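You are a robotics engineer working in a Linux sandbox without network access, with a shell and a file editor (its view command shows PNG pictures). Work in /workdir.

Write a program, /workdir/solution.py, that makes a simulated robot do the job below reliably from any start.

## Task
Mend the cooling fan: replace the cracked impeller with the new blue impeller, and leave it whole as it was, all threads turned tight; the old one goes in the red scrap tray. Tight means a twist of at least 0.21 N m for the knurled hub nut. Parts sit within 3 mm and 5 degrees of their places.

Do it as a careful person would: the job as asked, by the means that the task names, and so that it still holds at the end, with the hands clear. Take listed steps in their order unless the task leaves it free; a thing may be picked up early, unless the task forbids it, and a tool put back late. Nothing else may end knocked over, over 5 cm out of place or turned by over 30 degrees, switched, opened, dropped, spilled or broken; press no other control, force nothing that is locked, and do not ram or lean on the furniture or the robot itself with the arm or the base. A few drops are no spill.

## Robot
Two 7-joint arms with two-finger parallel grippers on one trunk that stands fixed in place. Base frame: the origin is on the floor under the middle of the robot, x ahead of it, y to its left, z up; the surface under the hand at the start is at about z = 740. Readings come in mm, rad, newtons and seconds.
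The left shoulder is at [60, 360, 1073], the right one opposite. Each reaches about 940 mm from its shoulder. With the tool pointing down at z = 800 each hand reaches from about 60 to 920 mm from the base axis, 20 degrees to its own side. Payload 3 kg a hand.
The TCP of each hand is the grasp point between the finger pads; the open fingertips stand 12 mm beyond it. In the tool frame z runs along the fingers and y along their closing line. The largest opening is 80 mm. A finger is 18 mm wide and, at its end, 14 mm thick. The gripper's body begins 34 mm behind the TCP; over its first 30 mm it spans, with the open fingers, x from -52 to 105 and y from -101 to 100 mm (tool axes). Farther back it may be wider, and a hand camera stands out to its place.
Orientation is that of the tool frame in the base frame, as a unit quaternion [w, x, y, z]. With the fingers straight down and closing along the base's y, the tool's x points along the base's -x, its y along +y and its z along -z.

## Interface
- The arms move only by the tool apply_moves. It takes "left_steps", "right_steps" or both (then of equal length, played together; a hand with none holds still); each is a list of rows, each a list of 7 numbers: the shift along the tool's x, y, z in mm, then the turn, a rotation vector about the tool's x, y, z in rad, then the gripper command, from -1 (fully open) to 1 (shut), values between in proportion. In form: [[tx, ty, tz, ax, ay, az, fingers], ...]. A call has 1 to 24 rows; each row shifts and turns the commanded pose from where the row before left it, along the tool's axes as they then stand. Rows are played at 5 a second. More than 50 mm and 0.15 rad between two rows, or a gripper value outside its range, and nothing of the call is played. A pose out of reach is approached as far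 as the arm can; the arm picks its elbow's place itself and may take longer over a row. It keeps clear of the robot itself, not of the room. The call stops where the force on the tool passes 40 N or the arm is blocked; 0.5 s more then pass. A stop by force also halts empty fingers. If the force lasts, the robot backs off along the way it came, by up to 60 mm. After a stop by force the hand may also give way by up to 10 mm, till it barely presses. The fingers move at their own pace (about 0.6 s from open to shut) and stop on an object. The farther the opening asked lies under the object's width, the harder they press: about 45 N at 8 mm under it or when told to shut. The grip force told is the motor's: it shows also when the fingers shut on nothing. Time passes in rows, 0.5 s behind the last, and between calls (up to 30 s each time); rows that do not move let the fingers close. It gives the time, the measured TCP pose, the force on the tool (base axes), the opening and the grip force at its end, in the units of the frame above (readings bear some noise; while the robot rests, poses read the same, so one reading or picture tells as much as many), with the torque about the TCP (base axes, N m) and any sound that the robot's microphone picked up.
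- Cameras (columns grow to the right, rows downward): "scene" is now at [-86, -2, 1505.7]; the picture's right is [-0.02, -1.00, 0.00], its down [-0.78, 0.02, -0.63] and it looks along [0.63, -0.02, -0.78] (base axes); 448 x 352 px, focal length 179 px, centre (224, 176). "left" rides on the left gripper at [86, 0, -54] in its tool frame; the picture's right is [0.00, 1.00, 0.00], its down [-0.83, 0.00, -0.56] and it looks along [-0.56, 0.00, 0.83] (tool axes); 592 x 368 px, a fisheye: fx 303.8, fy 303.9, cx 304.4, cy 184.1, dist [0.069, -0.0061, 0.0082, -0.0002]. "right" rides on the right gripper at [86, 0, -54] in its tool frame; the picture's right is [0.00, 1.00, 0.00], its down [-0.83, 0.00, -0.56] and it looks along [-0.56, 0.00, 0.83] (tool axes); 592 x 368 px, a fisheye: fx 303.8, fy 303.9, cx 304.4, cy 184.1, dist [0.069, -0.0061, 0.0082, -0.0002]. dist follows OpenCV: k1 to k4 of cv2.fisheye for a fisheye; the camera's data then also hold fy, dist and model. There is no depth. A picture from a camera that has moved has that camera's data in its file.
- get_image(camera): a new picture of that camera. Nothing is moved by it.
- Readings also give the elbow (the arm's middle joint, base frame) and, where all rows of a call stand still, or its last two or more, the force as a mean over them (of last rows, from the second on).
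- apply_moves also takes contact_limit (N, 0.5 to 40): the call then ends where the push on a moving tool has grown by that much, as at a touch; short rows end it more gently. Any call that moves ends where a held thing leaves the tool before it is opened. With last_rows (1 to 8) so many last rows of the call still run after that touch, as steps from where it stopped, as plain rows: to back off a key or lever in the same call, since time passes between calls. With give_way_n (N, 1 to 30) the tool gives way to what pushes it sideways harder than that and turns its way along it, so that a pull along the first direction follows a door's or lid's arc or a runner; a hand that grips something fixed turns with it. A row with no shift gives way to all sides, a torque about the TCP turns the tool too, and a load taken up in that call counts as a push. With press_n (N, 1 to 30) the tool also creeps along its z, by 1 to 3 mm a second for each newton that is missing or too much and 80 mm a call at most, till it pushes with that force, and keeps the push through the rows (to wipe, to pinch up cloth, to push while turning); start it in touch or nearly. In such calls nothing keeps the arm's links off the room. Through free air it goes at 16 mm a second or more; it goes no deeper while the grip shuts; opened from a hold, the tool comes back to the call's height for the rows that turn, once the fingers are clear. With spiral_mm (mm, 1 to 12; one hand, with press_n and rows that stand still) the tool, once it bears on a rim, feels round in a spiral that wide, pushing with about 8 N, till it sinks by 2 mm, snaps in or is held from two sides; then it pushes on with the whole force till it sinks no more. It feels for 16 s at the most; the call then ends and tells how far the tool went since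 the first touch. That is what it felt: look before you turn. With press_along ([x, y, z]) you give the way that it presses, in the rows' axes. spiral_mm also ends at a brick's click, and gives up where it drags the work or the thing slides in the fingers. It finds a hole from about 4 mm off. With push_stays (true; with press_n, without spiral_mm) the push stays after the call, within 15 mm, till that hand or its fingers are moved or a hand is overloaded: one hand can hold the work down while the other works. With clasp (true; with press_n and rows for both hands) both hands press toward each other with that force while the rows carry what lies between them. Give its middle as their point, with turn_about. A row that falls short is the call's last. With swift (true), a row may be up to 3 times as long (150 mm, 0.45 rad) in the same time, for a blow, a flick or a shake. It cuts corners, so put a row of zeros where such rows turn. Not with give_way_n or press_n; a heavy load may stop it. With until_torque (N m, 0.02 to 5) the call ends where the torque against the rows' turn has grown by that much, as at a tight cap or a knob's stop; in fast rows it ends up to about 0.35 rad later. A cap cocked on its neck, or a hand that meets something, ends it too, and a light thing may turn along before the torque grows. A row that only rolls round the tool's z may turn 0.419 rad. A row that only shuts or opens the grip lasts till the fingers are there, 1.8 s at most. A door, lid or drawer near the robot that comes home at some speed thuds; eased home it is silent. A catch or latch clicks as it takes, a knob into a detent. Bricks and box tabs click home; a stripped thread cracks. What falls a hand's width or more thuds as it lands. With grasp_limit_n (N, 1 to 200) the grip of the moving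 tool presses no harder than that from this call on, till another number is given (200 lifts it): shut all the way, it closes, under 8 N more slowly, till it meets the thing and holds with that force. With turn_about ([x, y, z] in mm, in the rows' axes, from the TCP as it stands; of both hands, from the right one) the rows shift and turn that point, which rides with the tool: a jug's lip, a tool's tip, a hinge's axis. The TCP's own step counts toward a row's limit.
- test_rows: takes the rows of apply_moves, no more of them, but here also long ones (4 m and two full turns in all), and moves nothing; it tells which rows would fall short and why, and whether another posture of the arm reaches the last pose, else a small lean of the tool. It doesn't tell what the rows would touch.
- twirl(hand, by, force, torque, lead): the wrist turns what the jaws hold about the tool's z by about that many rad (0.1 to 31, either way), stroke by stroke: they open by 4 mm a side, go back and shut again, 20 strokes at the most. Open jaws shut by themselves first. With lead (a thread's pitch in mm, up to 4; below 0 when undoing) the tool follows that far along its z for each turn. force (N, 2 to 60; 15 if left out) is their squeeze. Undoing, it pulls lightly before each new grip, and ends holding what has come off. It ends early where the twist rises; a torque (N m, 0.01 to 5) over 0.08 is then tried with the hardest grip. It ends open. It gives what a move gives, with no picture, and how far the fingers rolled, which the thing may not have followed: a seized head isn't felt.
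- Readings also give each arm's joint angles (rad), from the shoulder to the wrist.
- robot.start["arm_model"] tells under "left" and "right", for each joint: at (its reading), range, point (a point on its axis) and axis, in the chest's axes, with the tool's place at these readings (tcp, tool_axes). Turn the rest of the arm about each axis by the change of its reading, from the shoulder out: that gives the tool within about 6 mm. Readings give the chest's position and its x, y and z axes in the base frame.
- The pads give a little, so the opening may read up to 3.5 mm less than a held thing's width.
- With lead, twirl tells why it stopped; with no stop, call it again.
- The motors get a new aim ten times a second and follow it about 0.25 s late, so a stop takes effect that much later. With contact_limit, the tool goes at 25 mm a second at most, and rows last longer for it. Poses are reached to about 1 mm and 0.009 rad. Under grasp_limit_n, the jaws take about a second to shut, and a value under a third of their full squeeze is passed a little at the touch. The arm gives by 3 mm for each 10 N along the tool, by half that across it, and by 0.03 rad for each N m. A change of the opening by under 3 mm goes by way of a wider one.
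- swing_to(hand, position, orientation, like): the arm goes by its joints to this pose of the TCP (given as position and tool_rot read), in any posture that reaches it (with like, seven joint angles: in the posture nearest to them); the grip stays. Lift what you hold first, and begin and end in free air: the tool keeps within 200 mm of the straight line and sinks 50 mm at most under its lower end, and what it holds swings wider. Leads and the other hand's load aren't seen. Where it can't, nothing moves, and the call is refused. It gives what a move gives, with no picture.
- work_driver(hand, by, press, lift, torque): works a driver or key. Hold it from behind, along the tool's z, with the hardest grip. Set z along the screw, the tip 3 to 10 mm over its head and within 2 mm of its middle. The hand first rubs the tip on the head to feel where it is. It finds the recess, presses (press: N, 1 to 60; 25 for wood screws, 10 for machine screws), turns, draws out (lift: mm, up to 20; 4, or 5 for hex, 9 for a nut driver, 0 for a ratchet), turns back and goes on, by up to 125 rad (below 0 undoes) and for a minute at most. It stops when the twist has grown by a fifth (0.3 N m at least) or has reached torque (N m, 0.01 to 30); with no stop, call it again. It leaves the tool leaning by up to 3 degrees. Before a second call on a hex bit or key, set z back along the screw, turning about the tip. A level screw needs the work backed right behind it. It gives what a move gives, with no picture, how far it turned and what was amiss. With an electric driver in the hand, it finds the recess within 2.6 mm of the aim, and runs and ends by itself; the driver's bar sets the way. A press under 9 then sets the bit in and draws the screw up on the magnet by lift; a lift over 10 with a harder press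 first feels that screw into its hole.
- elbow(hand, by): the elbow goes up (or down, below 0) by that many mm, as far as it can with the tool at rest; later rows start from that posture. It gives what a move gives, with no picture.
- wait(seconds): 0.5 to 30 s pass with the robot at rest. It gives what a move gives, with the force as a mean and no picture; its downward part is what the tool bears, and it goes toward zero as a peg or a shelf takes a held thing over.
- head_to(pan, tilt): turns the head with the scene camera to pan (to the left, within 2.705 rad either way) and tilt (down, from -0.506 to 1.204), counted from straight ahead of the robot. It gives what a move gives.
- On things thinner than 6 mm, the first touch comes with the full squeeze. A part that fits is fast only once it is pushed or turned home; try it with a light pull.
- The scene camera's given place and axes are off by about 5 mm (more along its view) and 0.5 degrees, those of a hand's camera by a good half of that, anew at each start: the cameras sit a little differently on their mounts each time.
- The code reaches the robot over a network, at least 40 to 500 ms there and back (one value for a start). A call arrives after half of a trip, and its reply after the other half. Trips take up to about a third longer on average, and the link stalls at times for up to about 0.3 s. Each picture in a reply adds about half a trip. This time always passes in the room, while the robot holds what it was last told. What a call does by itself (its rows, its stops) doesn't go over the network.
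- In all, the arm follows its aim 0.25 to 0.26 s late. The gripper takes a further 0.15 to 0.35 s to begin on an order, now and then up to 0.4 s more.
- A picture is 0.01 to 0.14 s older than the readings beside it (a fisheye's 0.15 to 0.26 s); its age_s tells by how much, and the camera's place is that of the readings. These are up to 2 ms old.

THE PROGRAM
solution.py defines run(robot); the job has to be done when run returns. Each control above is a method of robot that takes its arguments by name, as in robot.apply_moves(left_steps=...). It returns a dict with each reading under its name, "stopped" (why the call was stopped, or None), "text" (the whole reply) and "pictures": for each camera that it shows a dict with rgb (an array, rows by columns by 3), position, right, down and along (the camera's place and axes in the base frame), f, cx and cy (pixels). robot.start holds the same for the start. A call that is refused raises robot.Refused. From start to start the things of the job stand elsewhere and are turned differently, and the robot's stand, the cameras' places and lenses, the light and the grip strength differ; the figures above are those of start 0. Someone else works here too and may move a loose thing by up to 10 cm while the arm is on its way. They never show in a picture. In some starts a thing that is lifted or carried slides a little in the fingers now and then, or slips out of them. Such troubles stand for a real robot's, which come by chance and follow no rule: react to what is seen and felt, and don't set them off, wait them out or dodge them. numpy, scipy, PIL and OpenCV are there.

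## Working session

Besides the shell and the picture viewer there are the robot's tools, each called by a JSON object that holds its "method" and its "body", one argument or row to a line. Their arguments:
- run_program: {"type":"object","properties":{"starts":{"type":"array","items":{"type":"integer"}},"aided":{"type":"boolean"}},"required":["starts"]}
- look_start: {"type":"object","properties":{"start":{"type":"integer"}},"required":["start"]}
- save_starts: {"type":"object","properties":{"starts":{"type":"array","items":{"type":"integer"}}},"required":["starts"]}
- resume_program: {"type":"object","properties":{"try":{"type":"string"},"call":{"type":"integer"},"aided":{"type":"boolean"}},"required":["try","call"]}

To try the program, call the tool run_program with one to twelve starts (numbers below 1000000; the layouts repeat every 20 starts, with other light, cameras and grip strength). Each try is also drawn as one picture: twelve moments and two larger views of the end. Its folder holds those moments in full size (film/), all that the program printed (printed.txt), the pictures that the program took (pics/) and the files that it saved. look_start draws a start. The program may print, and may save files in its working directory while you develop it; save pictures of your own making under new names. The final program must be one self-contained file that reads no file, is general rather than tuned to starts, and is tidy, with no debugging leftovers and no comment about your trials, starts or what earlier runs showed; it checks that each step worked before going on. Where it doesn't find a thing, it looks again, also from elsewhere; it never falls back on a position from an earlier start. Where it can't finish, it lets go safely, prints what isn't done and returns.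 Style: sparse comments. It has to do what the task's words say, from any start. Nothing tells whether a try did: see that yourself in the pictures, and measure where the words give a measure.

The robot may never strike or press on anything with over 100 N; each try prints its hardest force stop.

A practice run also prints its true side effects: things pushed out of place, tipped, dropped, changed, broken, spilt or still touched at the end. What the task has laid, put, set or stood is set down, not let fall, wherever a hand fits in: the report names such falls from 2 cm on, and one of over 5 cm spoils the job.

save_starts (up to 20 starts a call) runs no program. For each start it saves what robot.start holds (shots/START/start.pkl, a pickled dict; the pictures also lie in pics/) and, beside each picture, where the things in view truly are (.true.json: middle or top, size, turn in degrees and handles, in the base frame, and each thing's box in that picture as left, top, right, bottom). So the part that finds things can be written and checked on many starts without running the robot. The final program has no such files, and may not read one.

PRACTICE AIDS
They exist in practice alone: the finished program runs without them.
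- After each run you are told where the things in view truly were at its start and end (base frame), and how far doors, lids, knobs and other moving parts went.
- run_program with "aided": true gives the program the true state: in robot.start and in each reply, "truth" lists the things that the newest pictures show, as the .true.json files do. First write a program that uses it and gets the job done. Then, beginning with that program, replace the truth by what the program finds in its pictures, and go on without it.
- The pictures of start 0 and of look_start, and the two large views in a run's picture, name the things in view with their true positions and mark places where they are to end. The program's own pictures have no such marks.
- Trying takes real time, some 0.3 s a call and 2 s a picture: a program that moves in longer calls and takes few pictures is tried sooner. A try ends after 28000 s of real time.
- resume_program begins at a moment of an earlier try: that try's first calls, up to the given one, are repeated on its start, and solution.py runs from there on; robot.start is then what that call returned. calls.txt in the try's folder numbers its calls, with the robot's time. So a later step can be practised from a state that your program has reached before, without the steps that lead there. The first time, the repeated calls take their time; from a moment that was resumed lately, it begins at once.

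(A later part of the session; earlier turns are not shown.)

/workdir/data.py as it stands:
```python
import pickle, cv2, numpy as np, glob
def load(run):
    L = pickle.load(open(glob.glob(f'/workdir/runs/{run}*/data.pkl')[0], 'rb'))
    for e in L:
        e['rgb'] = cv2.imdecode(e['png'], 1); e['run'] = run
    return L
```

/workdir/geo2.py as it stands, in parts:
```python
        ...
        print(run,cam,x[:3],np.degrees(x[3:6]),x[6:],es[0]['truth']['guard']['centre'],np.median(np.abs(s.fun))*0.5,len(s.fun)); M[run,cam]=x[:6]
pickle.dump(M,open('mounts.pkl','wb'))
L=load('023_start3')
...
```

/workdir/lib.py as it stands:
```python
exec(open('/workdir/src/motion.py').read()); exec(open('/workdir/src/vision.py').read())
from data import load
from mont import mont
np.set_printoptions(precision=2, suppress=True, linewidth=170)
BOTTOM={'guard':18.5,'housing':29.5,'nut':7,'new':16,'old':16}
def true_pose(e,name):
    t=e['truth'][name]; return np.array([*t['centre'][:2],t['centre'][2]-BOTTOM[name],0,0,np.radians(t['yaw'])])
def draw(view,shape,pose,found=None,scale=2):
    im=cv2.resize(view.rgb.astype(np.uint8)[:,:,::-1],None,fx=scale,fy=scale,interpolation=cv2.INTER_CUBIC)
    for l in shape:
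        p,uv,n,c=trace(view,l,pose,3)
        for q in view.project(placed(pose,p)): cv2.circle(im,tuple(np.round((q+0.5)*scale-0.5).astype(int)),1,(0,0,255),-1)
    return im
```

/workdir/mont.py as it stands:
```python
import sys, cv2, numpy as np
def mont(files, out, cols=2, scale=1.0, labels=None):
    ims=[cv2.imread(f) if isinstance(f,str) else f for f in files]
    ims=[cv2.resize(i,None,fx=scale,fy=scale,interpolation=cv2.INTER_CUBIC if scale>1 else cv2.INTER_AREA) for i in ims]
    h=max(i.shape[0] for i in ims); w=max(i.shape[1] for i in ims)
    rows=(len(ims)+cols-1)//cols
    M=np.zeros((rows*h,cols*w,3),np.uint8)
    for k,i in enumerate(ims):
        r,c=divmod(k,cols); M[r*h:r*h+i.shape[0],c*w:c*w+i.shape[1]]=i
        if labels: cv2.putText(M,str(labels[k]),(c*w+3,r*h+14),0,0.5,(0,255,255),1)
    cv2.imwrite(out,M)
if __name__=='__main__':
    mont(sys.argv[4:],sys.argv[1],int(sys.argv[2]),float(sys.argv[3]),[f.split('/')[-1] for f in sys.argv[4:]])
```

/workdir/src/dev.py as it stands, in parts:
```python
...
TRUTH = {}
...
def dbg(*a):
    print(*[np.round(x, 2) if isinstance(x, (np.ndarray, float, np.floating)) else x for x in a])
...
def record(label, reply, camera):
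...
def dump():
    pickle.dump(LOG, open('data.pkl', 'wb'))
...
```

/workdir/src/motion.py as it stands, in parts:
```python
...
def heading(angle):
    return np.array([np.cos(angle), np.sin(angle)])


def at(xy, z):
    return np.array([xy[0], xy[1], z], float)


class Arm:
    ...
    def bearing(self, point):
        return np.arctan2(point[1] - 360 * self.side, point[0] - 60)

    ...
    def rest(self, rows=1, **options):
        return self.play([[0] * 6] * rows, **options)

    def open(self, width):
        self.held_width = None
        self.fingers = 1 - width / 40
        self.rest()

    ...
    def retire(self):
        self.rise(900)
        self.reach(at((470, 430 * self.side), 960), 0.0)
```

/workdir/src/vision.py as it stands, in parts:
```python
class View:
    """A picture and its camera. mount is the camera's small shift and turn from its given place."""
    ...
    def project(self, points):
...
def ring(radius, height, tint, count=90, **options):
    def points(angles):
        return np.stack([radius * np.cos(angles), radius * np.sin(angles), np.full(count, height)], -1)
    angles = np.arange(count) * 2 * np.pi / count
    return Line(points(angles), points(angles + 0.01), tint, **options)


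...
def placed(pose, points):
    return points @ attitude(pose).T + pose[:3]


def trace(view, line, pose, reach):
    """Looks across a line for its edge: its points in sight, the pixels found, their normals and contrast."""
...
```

View /workdir/v/m1.png

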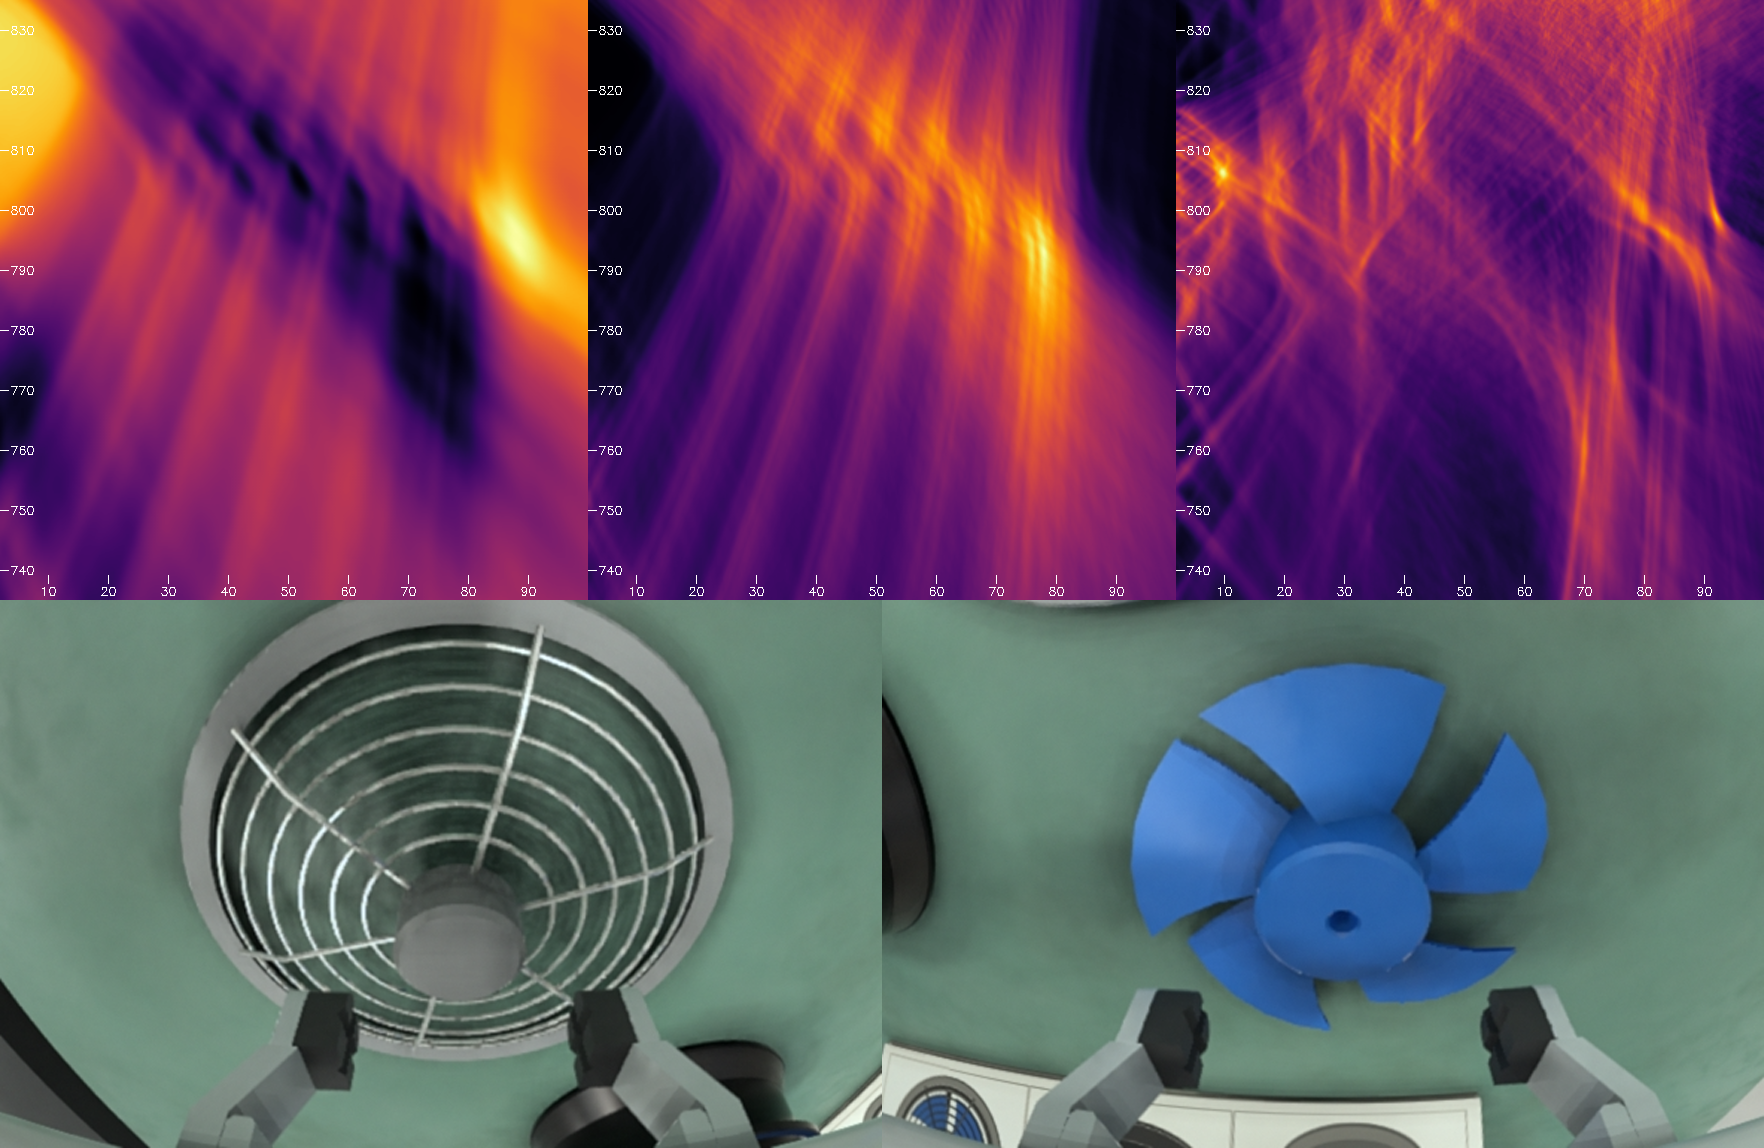

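```bash
cd /workdir; cat > t3.py <<'E'
from lib import *
L=load('023_start3')
for e in L[2:14]:
    v=View(e); pose=true_pose(e,'guard'); pose[2]=789
    line=ring(90.5,12,(0.5,-1,0.5),behind=[(90.5,0),(86,-46)])
    p,uv,n,c=trace(v,line,pose,25); print(e['camera'],e['position'],len(p),c[::10], ((uv-v.project(placed(pose,p)))*n).sum(1)[::8])
E
python3 t3.py
```

```text
right [510.6 -58.1 982.4] 76 [16.28 16.56 15.63 16.33 14.46 13.93  9.11 12.46] [-5.19 -3.59 -1.59  0.88  3.41  6.66  9.26  8.73 -3.89 -5.39]
right [528.8 -59.5 914.1] 80 [17.04 17.03 14.65 17.18 14.74 15.03  8.43 12.66] [-6.15 -3.79 -1.19  1.38  4.22  8.57 13.68 15.04 -3.38 -6.79]
right [ 614.6 -144.9  914.5] 79 [13.85 17.27 16.41 16.41 13.1  18.39 16.52 13.14] [ 3.01 -1.69 -2.87 -2.74 -1.65 -0.62  0.87  2.95  6.64  9.77]
right [ 616.1 -166.   984.4] 75 [10.42 17.16 16.75 15.71 16.44 18.53 16.03 11.77] [ 0.3  -2.4  -3.47 -3.04 -2.64 -1.34  0.35  2.73  5.34  6.39]
right [722.9 -58.7 983.2] 74 [12.02  9.38 12.82 15.6  13.99 12.97 13.97 10.98] [ 6.16 10.99  1.2  -3.88 -5.95 -6.22 -4.83 -3.28  0.02  4.89]
right [701.9 -58.8 913.4] 80 [11.92 13.01 13.45 15.32 14.64 13.34 12.03 13.03] [ 7.57 14.18  8.42  0.67 -3.61 -4.22 -3.82 -2.86 -1.03  2.05]
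left [509.1 -60.3 981.9] 74 [15.71 15.33 18.01 15.75 13.92 12.08  8.84 11.31] [-4.1  -3.17 -2.43 -2.16 -1.94 -0.96 -0.49  0.03 -4.38 -4.19]
left [530.5 -59.2 915.4] 78 [14.57 16.54 15.9  16.89 14.14 14.58 10.31 11.48] [-8.77 -6.72 -5.42 -4.74 -4.17 -3.56 -1.55 -0.15 -8.52 -9.46]
left [615.5  25.9 914. ] 79 [ 2.32 15.14 16.44 13.62 14.04 11.82 12.01  1.68] [-14.53  -4.15  -2.46   0.78   4.13  -6.48 -10.28 -10.36  13.97 -22.51]
left [615.1  47.9 983.8] 75 [ 7.7  14.12 14.2   9.85  9.36 11.64 12.27  3.32] [-2.95 -1.99 -0.56  1.81  2.65 -4.38 -5.65 -5.58 -4.5  -3.07]
left [722.1 -61.6 984.6] 74 [10.72  6.7  11.79 14.4  12.18 11.71 11.77 10.54] [-0.85  3.17  0.08 -3.4  -5.53 -6.12 -6.18 -5.98 -4.59 -1.59]
left [702.  -59.8 915.3] 80 [ 9.25 12.07 12.53 14.69 11.81 10.08 10.87 13.2 ] [-2.9   2.56  1.87 -4.39 -8.03 -8.58 -8.1  -7.48 -7.38 -6.44]
```

```bash
cd /workdir; sed -i "s/pose\[2\]=789$/pose[2]=789; pose[5]=0/" geo2.py; python3 geo2.py
```

```text
023_start3 left [-3.36  4.45 -3.73] [ 0.38  0.54 -0.16] [616.63 -59.72  11.99] [615.0, -60.0, 808.0] 0.2940997130579571 446
023_start3 right [-3.8   1.72  2.96] [-0.22 -0.21  0.39] [616.42 -58.83  12.  ] [615.0, -60.0, 808.0] 0.32432221849237436 461
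023_start13 left [0.78 1.46 1.58] [-0.16  0.08  0.21] [611.34 -16.29  12.  ] [612.0, -16.0, 808.0] 0.29030640629879084 434
023_start13 right [-1.6   0.32 -2.66] [-0.19 -0.34  0.68] [610.9  -16.84  12.  ] [612.0, -16.0, 808.0] 0.24692939242288964 442
023_start14 right [-2.83  2.19 -3.71] [ 0.07  0.19 -0.34] [ 746.57 -116.86   12.  ] [747.0, -117.0, 808.0] 0.4662425125629908 437
```

View /workdir/v/m1.png

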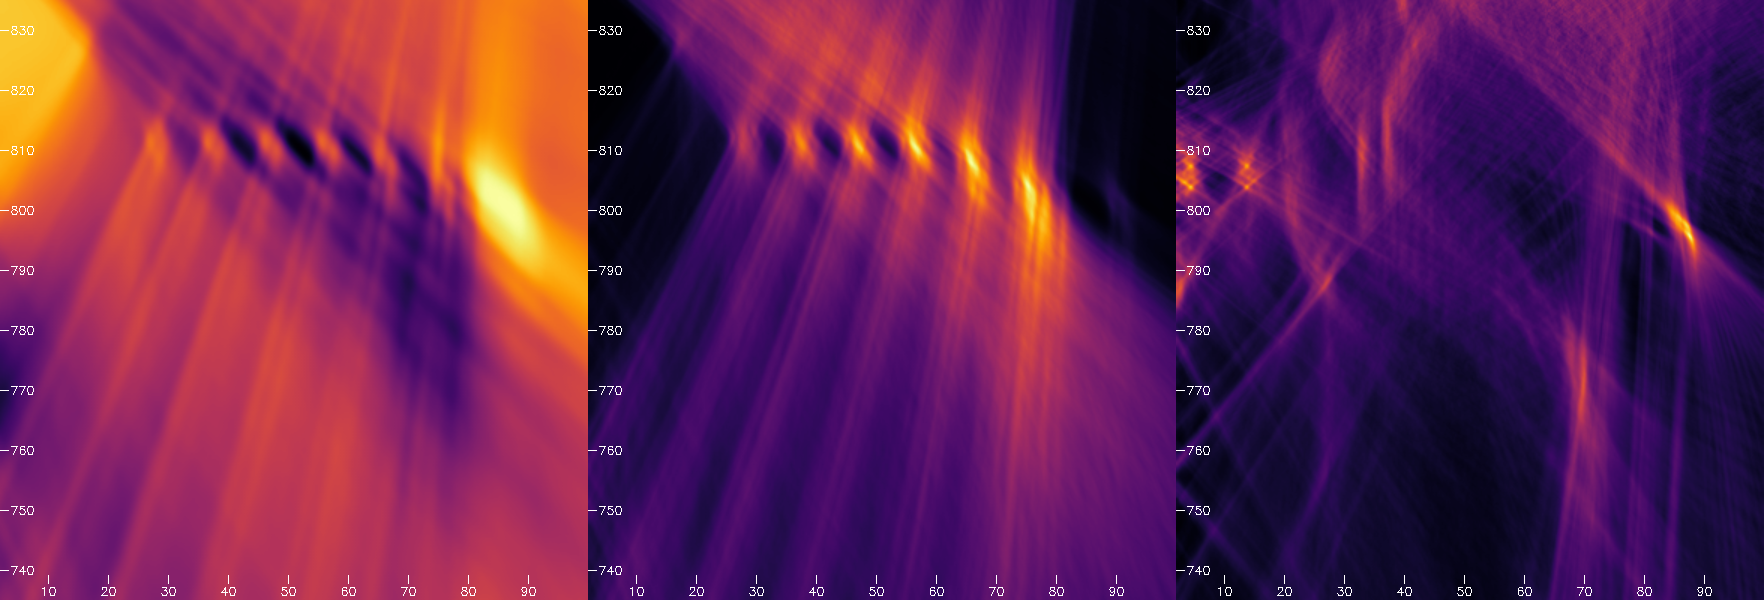

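```bash
cd /workdir; cat > geo3.py <<'E'
from lib import *
import pickle
M=pickle.load(open('mounts.pkl','rb')); keys=list(M)
runs=sorted({k[0] for k in keys}); D={r:load(r) for r in runs}
GREY=(0.5,-1,0.5); LIGHT=(1/3,)*3
spec=[(90.5,12,GREY,dict(behind=[(90.5,0),(86,-46)]))]+[(r,z-789,LIGHT,dict(wire=True,behind=[(19,37),(19,28)])) for r,z in ((28,811),(37.5,811),(47,811),(56.5,811),(66,809),(75.5,804))]
V=[(View(e),keys.index((r,e['camera'])),runs.index(r),e) for r in runs for e in D[r] if e['label'] in('calib','guard_on_fan_hover') and (r,e['camera']) in M]
x=np.r_[np.concatenate([M[k] for k in keys]),np.concatenate([D[r][2]['truth']['guard']['centre'][:2] for r in runs]),np.array([s[:2] for s in spec]).ravel()]
nk=6*len(keys); nr=nk+2*len(runs); x0=x.copy()
for reach in (6,4,2,2):
    m=[]
    for v,k,r,e in V:
        v.mount=x[6*k:6*k+6]; pose=np.r_[x[nk+2*r:nk+2*r+2],789,0,0,0]; A=[];UV=[];N=[];I=[]
        for i,s in enumerate(spec):
            p,uv,n,c=trace(v,ring(*x[nr+2*i:nr+2*i+2],s[2],**s[3]),pose,reach); ok=c>0.4*np.percentile(c,75)
            A+=list(np.arctan2(p[ok,1],p[ok,0])); UV+=list(uv[ok]); N+=list(n[ok]); I+=[i]*ok.sum()
        m.append(tuple(map(np.array,(A,UV,N,I))))
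    def raw(x,j,d=np.zeros(3)):
        v,k,r,e=V[j]; A,UV,N,I=m[j]; v.mount=x[6*k:6*k+6]; rz=x[nr:].reshape(-1,2)[I]
        P=np.stack([x[nk+2*r]+rz[:,0]*np.cos(A),x[nk+2*r+1]+rz[:,0]*np.sin(A),789+rz[:,1]],-1)+d
        return ((v.project(P)-UV)*N).sum(1)
    def res(x):
        r=np.concatenate([raw(x,j) for j in range(len(V))]); s=max(reach/6,0.4); mm=x[:nk].reshape(-1,6)
        return np.r_[np.sign(r)*np.sqrt(np.log1p((r/s)**2))*0.3,mm[:,:3].ravel()/3,mm[:,3:].ravel()/0.005,(x[nr]-90.5)/0.05]
    s=least_squares(res,x,x_scale='jac',max_nfev=15); x=s.x
for i,k in enumerate(keys): print(k,x[6*i:6*i+3],np.degrees(x[6*i+3:6*i+6])); M[k]=x[6*i:6*i+6]
print(x[nk:nr],x0[nk:nr]); print(x[nr:].reshape(-1,2).T)
for j,(v,k,r,e) in enumerate(V):
    d=least_squares(lambda d:raw(x,j,d),np.zeros(3),loss='cauchy',f_scale=0.4); print(runs[r],e['camera'],e['label'],e['age_s'],d.x,np.median(np.abs(raw(x,j))).round(2),np.median(np.abs(d.fun)).round(2))
pickle.dump(M,open('mounts2.pkl','wb'))
E
time python3 geo3.py
```

```text
('023_start3', 'left') [-3.48  3.15 -1.41] [ 0.48  0.57 -0.11]
('023_start3', 'right') [-3.84 -0.08  5.08] [-0.2  -0.22  0.3 ]
('023_start13', 'left') [0.68 0.17 4.06] [-0.1   0.06  0.25]
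('023_start13', 'right') [-2.42 -1.49 -0.18] [-0.27 -0.11  0.2 ]
('023_start14', 'right') [-1.87  0.31 -1.42] [ 0.03 -0.09 -0.19]
[ 611.01  -16.56  746.67 -117.04  616.43  -59.39] [ 612.  -16.  747. -117.  615.  -60.]
[[90.5  28.06 37.51 46.98 56.47 65.98 75.48]
 [ 9.12 19.59 19.43 19.17 18.89 16.24 12.05]]
023_start13 right calib 0.202 [ 0.21 -0.14 -0.29] 0.19 0.1
023_start13 right calib 0.218 [-0.17 -0.24  0.59] 0.42 0.17
023_start13 right calib 0.205 [ 0.27 -0.89 -0.38] 1.14 0.15
023_start13 right calib 0.198 [-0.12 -0.24 -0.08] 0.24 0.1
023_start13 right calib 0.208 [-0.64 -0.3  -0.67] 0.27 0.14
023_start13 right calib 0.201 [-0.11 -0.1   0.1 ] 0.32 0.2
023_start13 left calib 0.192 [ 0.41  0.01 -0.17] 0.26 0.11
023_start13 left calib 0.165 [ 0.43  0.9  -0.55] 1.18 0.19
023_start13 left calib 0.185 [ 0.07  0.12 -0.16] 0.27 0.18
023_start13 left calib 0.165 [-0.13  0.48  0.85] 0.37 0.13
023_start13 left calib 0.162 [-0.06 -0.06 -0.62] 0.23 0.1
023_start13 left calib 0.185 [0.18 0.72 0.13] 1.02 0.12
023_start13 left guard_on_fan_hover 0.19 [-0.1   0.06  0.13] 0.27 0.13
023_start14 right calib 0.204 [0.56 0.63 1.24] 1.23 0.11
023_start14 right calib 0.204 [0.04 0.57 2.23] 1.28 0.18
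023_start14 right calib 0.223 [-0.01 -0.07 -0.25] 0.29 0.15
023_start14 right calib 0.213 [-0.83 -0.25 -1.31] 1.09 0.14
023_start14 right calib 0.231 [-0.17  1.16 -0.02] 1.15 0.11
023_start14 right calib 0.216 [-0.01  0.02  0.21] 0.25 0.16
023_start3 right calib 0.189 [-0.64  0.15  0.93] 0.48 0.11
023_start3 right calib 0.187 [-1.03  0.6   0.39] 0.89 0.18
023_start3 right calib 0.196 [-0.07  0.17 -0.  ] 0.26 0.18
023_start3 right calib 0.186 [-0.09  0.51 -0.44] 0.26 0.12
023_start3 right calib 0.193 [ 0.85  0.31 -0.98] 1.24 0.11
023_start3 right calib 0.187 [0.19 0.81 0.03] 1.21 0.14
023_start3 left calib 0.239 [ 0.11 -0.14  0.19] 0.21 0.12
023_start3 left calib 0.236 [-0.18 -0.03 -0.16] 0.3 0.18
023_start3 left calib 0.235 [-0.04 -0.62  0.25] 0.73 0.22
023_start3 left calib 0.235 [-0.02 -0.72  0.28] 0.65 0.13
023_start3 left calib 0.248 [ 0.57 -0.23 -0.59] 0.8 0.16
023_start3 left calib 0.242 [ 0.01 -0.18 -0.05] 0.32 0.22
023_start3 left guard_on_fan_hover 0.257 [ 0.06  0.06 -0.07] 0.26 0.24
real	0m25.208s
user	0m34.562s
sys	0m0.560s
```

```bash
cd /workdir/src; cat > x2.py <<'E'
def run(robot):
    L, R = Arm(robot, 'left'), Arm(robot, 'right')
    def pic(arm, label): record(label, robot.get_image(camera=arm.name if arm else 'scene'), arm.name if arm else 'scene')
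    try:
        pic(None, 'scene0'); L.retire(); R.retire(); pic(None, 'scene1')
        fan = np.array(TRUTH['housing']['centre'][:2])
        A = L if fan[1] > 0 else R
        b = A.bearing(fan)
        for i, (yaw, z, back) in enumerate(((60, 925, 20), (-30, 855, 0), (-30, 925, 20), (-120, 925, 20), (-120, 855, 0), (-190, 855, 0), (-190, 925, 20))):
            yaw = b + A.side * np.radians(yaw)
            A.reach(at(fan - back * heading(yaw), z), yaw); p0 = A.place
            if i in (1, 3): pic(A, 'early')
            A.rest(); p1 = A.place; pic(A, 'calib')
            if i in (1, 3): A.rest(2); pic(A, 'late'); dbg(p1 - p0, A.place - p1)
        A.retire()
        c = np.array(TRUTH['new']['centre'][:2]); b = L.bearing(c)
        for yaw, z, back in ((0, 880, 20), (0, 815, 0), (-90, 815, 0), (-180, 815, 0), (-180, 880, 20)):
            yaw = b + np.radians(yaw); L.reach(at(c - back * heading(yaw), z), yaw); L.rest(); pic(L, 'new')
        L.retire(); c = np.array(TRUTH['tray']['centre'][:2]); yaw = R.bearing(c); R.reach(at(c - 30 * heading(yaw), 930), yaw); R.rest(); pic(R, 'tray')
    except Trouble as e: print(e)
    finally: dump()
E
cat motion.py dev.py x2.py > ../solution.py
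```

```text
(no output)
```

{"method": "run_program", "body": {
  "starts": [1,2,5,7,8,11,14,19],
  "aided": true
}}

```text
start 1: the program ran to its end; ended at 71 s after 54 calls; force stops 0; side effects: none; picture: runs/025_start1/film.png
truly, at the start (base frame, mm): fan housing middle [540.0, 53.0, 770.0], turned -112.0 degrees; blue impeller middle [723.0, 278.0, 756.0], turned 86.0 degrees; knurled hub nut middle [540.0, 53.0, 795.0], turned -112.0 degrees; finger guard middle [540.0, 53.0, 808.0], turned -112.0 degrees; cracked impeller middle [540.0, 52.0, 772.0], turned -112.0 degrees; red scrap tray top [670.0, -254.0, 744.0], turned -91.0 degrees; red scrap tray middle [670.0, -254.0, 754.0], turned -91.0 degrees; leaflet middle [887.0, -74.0, 873.0], turned -90.0 degrees
truly, at the end (base frame, mm): fan housing middle [540.0, 53.0, 770.0], turned -112.0 degrees; blue impeller middle [658.0, 263.0, 756.0], turned 84.0 degrees; knurled hub nut middle [540.0, 53.0, 795.0], turned -112.0 degrees; finger guard middle [540.0, 53.0, 808.0], turned -112.0 degrees; cracked impeller middle [540.0, 52.0, 772.0], turned -112.0 degrees; red scrap tray top [670.0, -254.0, 744.0], turned -91.0 degrees; red scrap tray middle [670.0, -254.0, 754.0], turned -91.0 degrees; leaflet middle [887.0, -74.0, 873.0], turned -90.0 degrees; green parts bin middle [905.0, -490.0, 777.0], turned -87.0 degrees
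[-0.2 -0.1  0. ] [0. 0. 0.]
[-0.1  0.   0. ] [0. 0. 0.]

start 2: the program ran to its end; ended at 59 s after 53 calls; force stops 0; side effects: none; picture: runs/025_start2/film.png
truly, at the start (base frame, mm): fan housing middle [640.0, 127.0, 770.0], turned -87.0 degrees; blue impeller middle [597.0, 376.0, 756.0], turned -12.0 degrees; knurled hub nut middle [640.0, 127.0, 795.0], turned -87.0 degrees; finger guard middle [640.0, 127.0, 808.0], turned -87.0 degrees; cracked impeller middle [640.0, 127.0, 772.0], turned -87.0 degrees; red scrap tray top [644.0, -137.0, 744.0], turned -115.0 degrees; red scrap tray middle [644.0, -137.0, 754.0], turned -115.0 degrees; leaflet middle [923.0, 128.0, 873.0], turned -90.0 degrees
truly, at the end (base frame, mm): fan housing middle [640.0, 127.0, 770.0], turned -87.0 degrees; blue impeller middle [597.0, 376.0, 756.0], turned -12.0 degrees; knurled hub nut middle [640.0, 127.0, 795.0], turned -87.0 degrees; finger guard middle [640.0, 127.0, 808.0], turned -87.0 degrees; cracked impeller middle [640.0, 127.0, 772.0], turned -87.0 degrees; red scrap tray top [644.0, -137.0, 744.0], turned -115.0 degrees; red scrap tray middle [644.0, -137.0, 754.0], turned -115.0 degrees; leaflet middle [923.0, 128.0, 873.0], turned -90.0 degrees
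[0.1 0.1 0.3] [-0.1  0.  -0.1]
[-0.1 -0.1  0.2] [ 0.   0.  -0.1]

start 5: the program ran to its end; ended at 68 s after 54 calls; force stops 0; side effects: none; picture: runs/025_start5/film.png
truly, at the start (base frame, mm): fan housing middle [660.0, 49.0, 770.0], turned -103.0 degrees; blue impeller middle [691.0, 275.0, 756.0], turned -95.0 degrees; knurled hub nut middle [660.0, 49.0, 795.0], turned -103.0 degrees; finger guard middle [660.0, 49.0, 808.0], turned -103.0 degrees; cracked impeller middle [660.0, 49.0, 772.0], turned -103.0 degrees; red scrap tray top [631.0, -271.0, 744.0], turned -111.0 degrees; red scrap tray middle [631.0, -271.0, 754.0], turned -111.0 degrees; leaflet middle [908.0, -5.0, 873.0], turned -92.0 degrees
truly, at the end (base frame, mm): fan housing middle [660.0, 49.0, 770.0], turned -103.0 degrees; blue impeller middle [691.0, 275.0, 756.0], turned -95.0 degrees; knurled hub nut middle [660.0, 49.0, 795.0], turned -103.0 degrees; finger guard middle [660.0, 49.0, 808.0], turned -103.0 degrees; cracked impeller middle [660.0, 49.0, 772.0], turned -103.0 degrees; red scrap tray top [631.0, -271.0, 744.0], turned -111.0 degrees; red scrap tray middle [631.0, -271.0, 754.0], turned -111.0 degrees; green parts bin middle [905.0, -490.0, 777.0], turned -87.0 degrees; leaflet middle [908.0, -5.0, 873.0], turned -92.0 degrees
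[ 0.   0.  -0.1] [0. 0. 0.]
[-0.1  0.   0. ] [0. 0. 0.]

start 7: the program ran to its end; ended at 60 s after 54 calls; force stops 0; side effects: none; picture: runs/025_start7/film.png
truly, at the start (base frame, mm): fan housing middle [617.0, -36.0, 770.0], turned -91.0 degrees; blue impeller middle [479.0, 182.0, 756.0], turned -78.0 degrees; knurled hub nut middle [617.0, -36.0, 795.0], turned -91.0 degrees; finger guard middle [617.0, -36.0, 808.0], turned -91.0 degrees; cracked impeller middle [617.0, -36.0, 772.0], turned -91.0 degrees; red scrap tray top [504.0, -273.0, 744.0], turned -99.0 degrees; red scrap tray middle [504.0, -273.0, 754.0], turned -99.0 degrees; leaflet middle [873.0, -66.0, 873.0], turned -84.0 degrees
truly, at the end (base frame, mm): fan housing middle [617.0, -36.0, 770.0], turned -91.0 degrees; blue impeller middle [479.0, 182.0, 756.0], turned -78.0 degrees; knurled hub nut middle [617.0, -36.0, 795.0], turned -91.0 degrees; finger guard middle [617.0, -36.0, 808.0], turned -91.0 degrees; cracked impeller middle [617.0, -36.0, 772.0], turned -91.0 degrees; red scrap tray top [504.0, -273.0, 744.0], turned -99.0 degrees; red scrap tray middle [504.0, -273.0, 754.0], turned -99.0 degrees
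[ 0.1 -0.1  0.1] [ 0.   0.  -0.1]
[ 0.3 -0.6  0.1] [ 0.   0.  -0.1]

start 8: the program ran to its end; ended at 64 s after 54 calls; force stops 0; side effects: none; picture: runs/025_start8/film.png
truly, at the start (base frame, mm): fan housing middle [499.0, 31.0, 770.0], turned -56.0 degrees; blue impeller middle [561.0, 265.0, 756.0], turned 178.0 degrees; knurled hub nut middle [499.0, 31.0, 795.0], turned -56.0 degrees; finger guard middle [499.0, 31.0, 808.0], turned -56.0 degrees; cracked impeller middle [499.0, 31.0, 772.0], turned -56.0 degrees; red scrap tray top [556.0, -217.0, 744.0], turned -102.0 degrees; red scrap tray middle [556.0, -217.0, 754.0], turned -102.0 degrees; leaflet middle [824.0, 77.0, 873.0], turned -88.0 degrees
truly, at the end (base frame, mm): fan housing middle [499.0, 31.0, 770.0], turned -56.0 degrees; blue impeller middle [561.0, 265.0, 756.0], turned 178.0 degrees; knurled hub nut middle [499.0, 31.0, 795.0], turned -56.0 degrees; finger guard middle [499.0, 31.0, 808.0], turned -56.0 degrees; cracked impeller middle [499.0, 31.0, 772.0], turned -56.0 degrees; red scrap tray top [556.0, -217.0, 744.0], turned -102.0 degrees; red scrap tray middle [556.0, -217.0, 754.0], turned -102.0 degrees; leaflet middle [824.0, 77.0, 873.0], turned -88.0 degrees
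[-0.1 -0.1  0. ] [0. 0. 0.]
[0.  0.1 0.1] [0. 0. 0.]

start 11: the program ran to its end; ended at 74 s after 54 calls; force stops 0; side effects: none; picture: runs/025_start11/film.png
truly, at the start (base frame, mm): fan housing middle [572.0, -119.0, 770.0], turned -114.0 degrees; blue impeller middle [585.0, 125.0, 756.0], turned -147.0 degrees; knurled hub nut middle [572.0, -119.0, 795.0], turned -114.0 degrees; finger guard middle [572.0, -119.0, 808.0], turned -114.0 degrees; cracked impeller middle [572.0, -119.0, 772.0], turned -114.0 degrees; red scrap tray top [567.0, -378.0, 744.0], turned -99.0 degrees; red scrap tray middle [567.0, -378.0, 754.0], turned -99.0 degrees
truly, at the end (base frame, mm): fan housing middle [572.0, -119.0, 770.0], turned -114.0 degrees; blue impeller middle [585.0, 125.0, 756.0], turned -147.0 degrees; knurled hub nut middle [572.0, -119.0, 795.0], turned -114.0 degrees; finger guard middle [572.0, -119.0, 808.0], turned -114.0 degrees; cracked impeller middle [572.0, -119.0, 772.0], turned -114.0 degrees; red scrap tray top [567.0, -378.0, 744.0], turned -99.0 degrees; red scrap tray middle [567.0, -378.0, 754.0], turned -99.0 degrees
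[0.  0.  0.4] [0. 0. 0.]
[-0.1  0.   0.1] [0. 0. 0.]

start 14: the program ran to its end; ended at 60 s after 54 calls; force stops 0; side effects: none; picture: runs/025_start14/film.png
truly, at the start (base frame, mm): fan housing middle [747.0, -117.0, 770.0], turned -74.0 degrees; blue impeller middle [763.0, 113.0, 756.0], turned -180.0 degrees; knurled hub nut middle [747.0, -117.0, 795.0], turned -74.0 degrees; finger guard middle [747.0, -117.0, 808.0], turned -74.0 degrees; cracked impeller middle [748.0, -117.0, 772.0], turned -74.0 degrees; red scrap tray top [610.0, -348.0, 744.0], turned -86.0 degrees; red scrap tray middle [610.0, -348.0, 754.0], turned -86.0 degrees
truly, at the end (base frame, mm): fan housing middle [747.0, -117.0, 770.0], turned -74.0 degrees; blue impeller middle [763.0, 113.0, 756.0], turned -180.0 degrees; knurled hub nut middle [747.0, -117.0, 795.0], turned -74.0 degrees; finger guard middle [747.0, -117.0, 808.0], turned -74.0 degrees; cracked impeller middle [748.0, -117.0, 772.0], turned -74.0 degrees; red scrap tray top [610.0, -348.0, 744.0], turned -86.0 degrees; red scrap tray middle [610.0, -348.0, 754.0], turned -86.0 degrees
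[ 0.  -0.2 -0.3] [0. 0. 0.]
[ 0.1 -0.1  0.1] [0.  0.1 0. ]

start 19: the program ran to its end; ended at 60 s after 54 calls; force stops 0; side effects: none; picture: runs/025_start19/film.png
truly, at the start (base frame, mm): fan housing middle [758.0, 94.0, 770.0], turned -72.0 degrees; blue impeller middle [685.0, 325.0, 756.0], turned 145.0 degrees; knurled hub nut middle [758.0, 94.0, 795.0], turned -72.0 degrees; finger guard middle [758.0, 94.0, 808.0], turned -72.0 degrees; cracked impeller middle [758.0, 94.0, 772.0], turned -72.0 degrees; red scrap tray top [732.0, -189.0, 744.0], turned -67.0 degrees; red scrap tray middle [732.0, -189.0, 754.0], turned -67.0 degrees
truly, at the end (base frame, mm): fan housing middle [758.0, 94.0, 770.0], turned -72.0 degrees; blue impeller middle [685.0, 325.0, 756.0], turned 145.0 degrees; knurled hub nut middle [758.0, 94.0, 795.0], turned -72.0 degrees; finger guard middle [758.0, 94.0, 808.0], turned -72.0 degrees; cracked impeller middle [758.0, 94.0, 772.0], turned -72.0 degrees; red scrap tray top [732.0, -189.0, 744.0], turned -67.0 degrees; red scrap tray middle [732.0, -189.0, 754.0], turned -67.0 degrees; green parts bin middle [1005.0, -390.0, 777.0], turned -87.0 degrees; leaflet middle [1007.0, 88.0, 873.0], turned -91.0 degrees
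[ 0.1 -0.1  0.1] [ 0.   0.  -0.1]
[ 0.2  0.1 -0.1] [0.  0.  0.1]
```

```bash
cd /workdir; ls -la --time-style=full-iso runs/025*/printed.txt | cut -c30-
```

```text
026-12-22 22:01:45.305365145 +0000 runs/025_start1/printed.txt
026-12-22 22:01:22.833366155 +0000 runs/025_start11/printed.txt
026-12-22 22:01:18.617366344 +0000 runs/025_start14/printed.txt
026-12-22 22:01:45.989365115 +0000 runs/025_start19/printed.txt
026-12-22 22:01:22.773366157 +0000 runs/025_start2/printed.txt
026-12-22 22:01:21.109366232 +0000 runs/025_start5/printed.txt
026-12-22 22:01:43.085365245 +0000 runs/025_start7/printed.txt
026-12-22 22:01:41.765365304 +0000 runs/025_start8/printed.txt
```

```bash
cd /workdir; cat > geo4.py <<'E'
from lib import *
import pickle
GREY=(0.5,-1,0.5); LIGHT=(1/3,)*3
RIM=[ring(90.5,9.1,GREY,behind=[(90.5,0),(86,-46)])]
WIRES=[ring(r,z,LIGHT,wire=True,behind=[(19,37),(19,28)]) for r,z in ((28,19.6),(37.5,19.4),(47,19.2),(56.5,18.9),(66,16.2),(75.5,12.05))]
def gather(v,shape,pose,reach):
    P=[];U=[];N=[]
    for l in shape:
        p,uv,n,c=trace(v,l,pose,reach); k=c>0.4*np.percentile(c,75); P.append(p[k]);U.append(uv[k]);N.append(n[k])
    return map(np.concatenate,(P,U,N))
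M={}
for s in (1,2,5,7,8,11,14,19):
    L=load(f'025_start{s}/'[:-1]+'/..'[:0]) if False else None
    import glob
    L=pickle.load(open(f'runs/025_start{s}/data.pkl','rb'))
    for e in L: e['rgb']=cv2.imdecode(e['png'],1)
    es=[e for e in L if e['label']=='calib']; views=[View(e) for e in es]
    x=np.r_[np.zeros(6),es[0]['truth']['guard']['centre'][:2]]
    for shape,reach in ((RIM,25),(RIM,10),(RIM+WIRES,5),(RIM+WIRES,3),(RIM+WIRES,2)):
        m=[]
        for v in views: v.mount=x[:6]; m.append(list(gather(v,shape,np.r_[x[6:8],789,0,0,0],reach)))
        def res(x):
            out=[]
            for v,(p,uv,n) in zip(views,m):
                v.mount=x[:6]; out.append(((v.project(p+[x[6],x[7],789])-uv)*n).sum(1))
            r=np.concatenate(out); sc=max(reach/6,0.4)
            return np.r_[np.sign(r)*np.sqrt(np.log1p((r/sc)**2))*0.3,x[:3]/3,x[3:6]/0.005]
        x=least_squares(res,x,x_scale='jac').x
    print(s,es[0]['camera'],x[:3],np.degrees(x[3:6]),x[6:],es[0]['truth']['guard']['centre']); M[s]=x[:6]
    out=[]
    for e in L:
        if e['label'] in('early','calib','late'):
            v=View(e,x[:6]); d=np.r_[x[6:8],789]
            for reach in (5,2):
                p,uv,n=gather(v,RIM+WIRES,np.r_[d,0,0,0],reach); r=least_squares(lambda d:((v.project(p+d)-uv)*n).sum(1),d,loss='cauchy',f_scale=0.4); d=r.x
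            out.append(f"{e['label'][0]}{(d-np.r_[x[6:8],789]).round(1)}")
    print('   ',' '.join(out))
pickle.dump(M,open('mounts3.pkl','wb'))
E
time python3 geo4.py
```

```text
1 left [-0.65 -0.11 -2.01] [-0.13  0.82  0.27] [540.92  52.67] [540.0, 53.0, 808.0]
    c[ 0.1 -0.   0.3] e[-0.2  0.   0.3] c[-0.1  0.1  0.2] l[-0.1  0.1  0.3] c[ 0.1 -0.   0. ] e[-0.2 -0.3 -0.5] c[-0.1 -0.1 -0.5] l[-0.1 -0.1 -0.6] c[-0.1  0.  -0. ] c[-0.2 -0.2 -0.4] c[ 0.1  0.1 -0.3]
2 left [-3.55 -0.95 -5.29] [ 0.01  0.09 -0.33] [639.16 126.76] [640.0, 127.0, 808.0]
    c[ 0.   0.1 -0.2] e[-0.2  0.  -0. ] c[-0.2 -0.1 -0.2] l[-0.1 -0.1 -0.3] c[ 0.1 -0.  -0.1] e[-0.  -0.  -0.2] c[ 0.1 -0.  -0.1] l[ 0. -0. -0.] c[ 0.1 -0.   0.2] c[-0.  -0.   0.2] c[-0.   0.3 -0.4]
5 left [-2.55  0.23  2.8 ] [-0.34 -0.03 -0.12] [660.45  50.38] [660.0, 49.0, 808.0]
    c[-0.1  0.   0.1] e[0.  0.1 0.1] c[-0.  -0.   0.1] l[-0.  -0.   0.1] c[ 0.  -0.1 -0.1] e[ 0.1 -0.3 -0.2] c[ 0.1 -0.1 -0.1] l[ 0.1 -0.1 -0.1] c[-0.1  0.1 -0. ] c[-0.1 -0.1 -0. ] c[ 0.1  0.2 -0.1]
7 right [-0.77 -1.32 -3.41] [-0.2   0.22 -0.2 ] [617.91 -35.16] [617.0, -36.0, 808.0]
    c[ 0.1 -0.  -0.3] e[ 0.   0.3 -0. ] c[ 0.  -0.  -0.1] l[ 0.  -0.  -0.2] c[-0.   0.2 -0.2] e[-0.2  1.1  0.1] c[ 0.   0.  -0.1] l[ 0.   0.1 -0.1] c[ 0.1 -0.   0.1] c[-0.1 -0.2  0.2] c[-0.1  0.1 -0.2]
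8 left [3.36 0.1  3.07] [-0.49 -0.21 -0.01] [497.52  31.05] [499.0, 31.0, 808.0]
    c[-0.2 -0.1 -0.2] e[0.3 0.3 0.6] c[0.2 0.1 0.1] l[0.2 0.1 0.1] c[-0.  -0.2  0.1] e[-0.1  0.4 -0.3] c[-0.1 -0.1 -0.1] l[-0.1 -0.2 -0.1] c[0.1 0.1 0.2] c[ 0.   0.1 -0.1] c[-0.1  0.  -0.2]
11 right [-1.87  3.81  6.23] [-0.16  0.39  0.08] [ 571.08 -117.87] [572.0, -119.0, 808.0]
    c[ 0.2 -0.  -0.1] e[0.1 0.1 0.1] c[ 0.  -0.1  0.1] l[ 0.  -0.1  0.1] c[ 0.1  0.1 -0.3] e[ 0.1  0.  -0.1] c[-0.   0.  -0.1] l[-0.   0.  -0.1] c[-0.3 -0.1 -0. ] c[0.  0.2 0.2] c[-0.   0.  -0.3]
14 right [-1.53  0.07 -1.27] [-0.09 -0.05 -0.26] [ 746.18 -116.92] [747.0, -117.0, 808.0]
    c[-0.1 -0.  -0.5] e[0.1 0.6 1.2] c[0.1 0.1 0. ] l[0.1 0.1 0.1] c[ 0.3 -0.1 -0.1] e[-0.1 -0.3  0. ] c[-0.3 -0.  -0.1] l[-0.2 -0.  -0.1] c[-0.  -0.   0.1] c[0.1 0.  0. ] c[-0.1 -0.1 -0.2]
19 left [ 0.37 -3.27 -1.33] [-0.3   0.48 -0.12] [757.36  95.42] [758.0, 94.0, 808.0]
    c[ 0.1  0.  -0.7] e[ 0.4 -0.   0.9] c[ 0.  -0.  -0.2] l[ 0.  -0.  -0.1] c[ 0.2 -0.2 -0.4] e[0.3 0.2 0.1] c[ 0.   0.1 -0. ] l[ 0.   0.1 -0. ] c[ 0.1 -0.   0.2] c[ 0.1 -0.   0.2] c[-0.3  0.2 -0.1]
real	0m5.739s
user	0m7.989s
sys	0m0.128s
```

```bash
cd /workdir; sed -i "s#runs/{run}\*/data.pkl#runs/{run}/data.pkl#" data.py; cat > geo5.py <<'E'
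from lib import *
import pickle
GREY=(0.5,-1,0.5); LIGHT=(1/3,)*3
RIM=[ring(90.5,9.1,GREY,behind=[(90.5,0),(86,-46)])]
WIRES=[ring(r,z,LIGHT,wire=True,behind=[(19,37),(19,28)]) for r,z in ((28,19.6),(37.5,19.4),(47,19.2),(56.5,18.9),(66,16.2),(75.5,12.05))]
def gather(v,shape,pose,reach):
    P=[];U=[];N=[]
    for l in shape:
        p,uv,n,c=trace(v,l,pose,reach); k=c>0.4*np.percentile(c,75); P.append(p[k]);U.append(uv[k]);N.append(n[k])
    return map(np.concatenate,(P,U,N))
def tool(e):
    w,x,y,z=e[e['camera']+'_tool_rot']; return np.array(e[e['camera']+'_position']),Rotation.from_quat([x,y,z,w]).as_matrix()
for s in (8,19):
    for e in load(f'025_start{s}'):
        if e['label']=='calib':
            p,R=tool(e); print(s,R.T@(e['position']-p),R.T@e['along'])
M=pickle.load(open('mounts2.pkl','rb'))
for run in ('023_start3','023_start13'):
  for e in load(run):
    if e['label'].startswith('guard') and 'guard' in e['truth']:
        v=View(e,M[run,'left']); t=true_pose(e,'guard')[:3]; d=t.copy()
        for reach in (10,5,2):
            p,uv,n=gather(v,RIM+WIRES,np.r_[d,0,0,0],reach); r=least_squares(lambda d:((v.project(p+d)-uv)*n).sum(1),d,loss='cauchy',f_scale=reach/5); d=r.x
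        p,R=tool(e); print(run,e['label'].ljust(22),'err',d-t,'tool',R.T@(d-p),'true tool',R.T@(t-p),'yaw',np.degrees(np.arctan2(-R[0,1],R[1,1])).round())
E
python3 geo5.py
```

```text
8 [ 87.69   0.44 -54.64] [-0.56 -0.    0.83]
8 [ 86.37  -1.15 -54.88] [-0.56 -0.    0.83]
8 [ 86.57  -0.99 -54.77] [-0.56 -0.    0.83]
8 [ 85.24  -0.23 -54.6 ] [-0.56  0.    0.83]
8 [ 85.    -0.31 -54.67] [-0.56  0.    0.83]
8 [ 85.78   0.68 -54.45] [-0.56  0.    0.83]
8 [ 85.54   1.03 -54.59] [-0.56  0.    0.83]
19 [ 85.56   0.88 -54.24] [-0.56 -0.    0.83]
19 [ 87.2    0.69 -54.41] [-0.56 -0.    0.83]
19 [ 86.87   0.51 -54.64] [-0.56 -0.    0.83]
19 [ 86.97  -0.92 -54.37] [-0.56 -0.    0.83]
19 [ 86.61  -0.88 -54.48] [-0.56 -0.    0.83]
19 [ 85.75  -0.71 -54.52] [-0.56 -0.    0.83]
19 [ 85.41  -0.99 -54.34] [-0.56 -0.    0.83]
023_start3 guard_on_fan_hover     err [ 1.47  0.67 -0.59] tool [ 1.56 -0.64 60.28] true tool [ 0.14  0.15 59.7 ] yaw 175.0
023_start3 guard_on_fan_held      err [ 0.93  0.12 -0.25] tool [ 1.09 -0.21 35.55] true tool [ 0.17 -0.01 35.3 ] yaw 175.0
023_start3 guard_popped           err [0.44 0.06 0.28] tool [ 0.94 -0.04 35.22] true tool [ 0.51  0.06 35.5 ] yaw 175.0
023_start3 guard_lifted           err [ 0.79 -0.33  0.75] tool [ 0.88  0.16 35.15] true tool [ 0.06 -0.1  35.9 ] yaw 175.0
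023_start3 guard_carried          err [ 1.33 -0.26  0.14] tool [-0.26  0.93 34.86] true tool [ 0.  -0.4 35. ] yaw -90.0
023_start3 guard_low              err [ 1.23 -0.22  0.18] tool [ 0.28  1.13 35.42] true tool [ 0.5 -0.1 35.6] yaw -90.0
023_start3 guard_parked           err [1.04 0.04 0.48] tool [ -0.86   2.94 130.12] true tool [ -0.9   1.9 130.6] yaw -90.0
023_start3 guard_on_table         err [1.06 0.12 0.35] tool [-20.27  -0.76 144.8 ] true tool [-20.39  -1.82 145.15] yaw -90.0
023_start3 guard_on_table_hover   err [0.75 0.44 0.91] tool [-0.07  0.45 65.19] true tool [-0.5 -0.3 66.1] yaw -90.0
023_start3 guard_on_table_held    err [ 1.34 -0.02 -0.04] tool [-0.62  1.23 36.44] true tool [-0.6 -0.1 36.4] yaw -90.0
023_start3 guard_lifted           err [1.37 0.42 0.92] tool [-0.99  1.47 36.38] true tool [-1.4  0.1 37.3] yaw -90.0
023_start3 guard_over_fan         err [0.94 0.33 1.04] tool [-0.24 -0.35 36.07] true tool [-1.15  0.06 37.1 ] yaw 175.0
023_start3 guard_above_fan        err [0.88 0.52 0.48] tool [ 0.52 -0.08 36.82] true tool [-0.31  0.51 37.3 ] yaw 175.0
023_start3 guard_seated           err [ 0.8  -0.47 -0.08] tool [ 0.47  0.23 36.78] true tool [-0.37 -0.16 36.7 ] yaw 175.0
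023_start13 guard_on_fan_hover     err [-1.11 -0.5  -0.39] tool [-0.78  0.17 60.79] true tool [ 0.29 -0.42 60.4 ] yaw 175.0
023_start13 guard_on_fan_held      err [-1.46 -0.51 -0.08] tool [-1.38  0.24 34.88] true tool [ 0.04 -0.4  34.8 ] yaw 175.0
023_start13 guard_popped           err [-0.51 -0.29  0.24] tool [-1.01  0.07 35.16] true tool [-0.52 -0.26 35.4 ] yaw 175.0
023_start13 guard_lifted           err [-0.87  0.07  0.99] tool [-1.36  0.55 34.51] true tool [-0.48  0.55 35.5 ] yaw 175.0
023_start13 guard_carried          err [-0.83 -0.06 -0.23] tool [-0.4  -0.76 39.14] true tool [-0.35  0.07 38.9 ] yaw -90.0
023_start13 guard_low              err [-0.3   0.2   0.35] tool [ 0.06 -0.58 39.55] true tool [-0.14 -0.28 39.9 ] yaw -90.0
023_start13 guard_parked           err [-0.63 -0.02  0.21] tool [ -0.34  -0.68 129.89] true tool [ -0.32  -0.05 130.1 ] yaw -90.0
```

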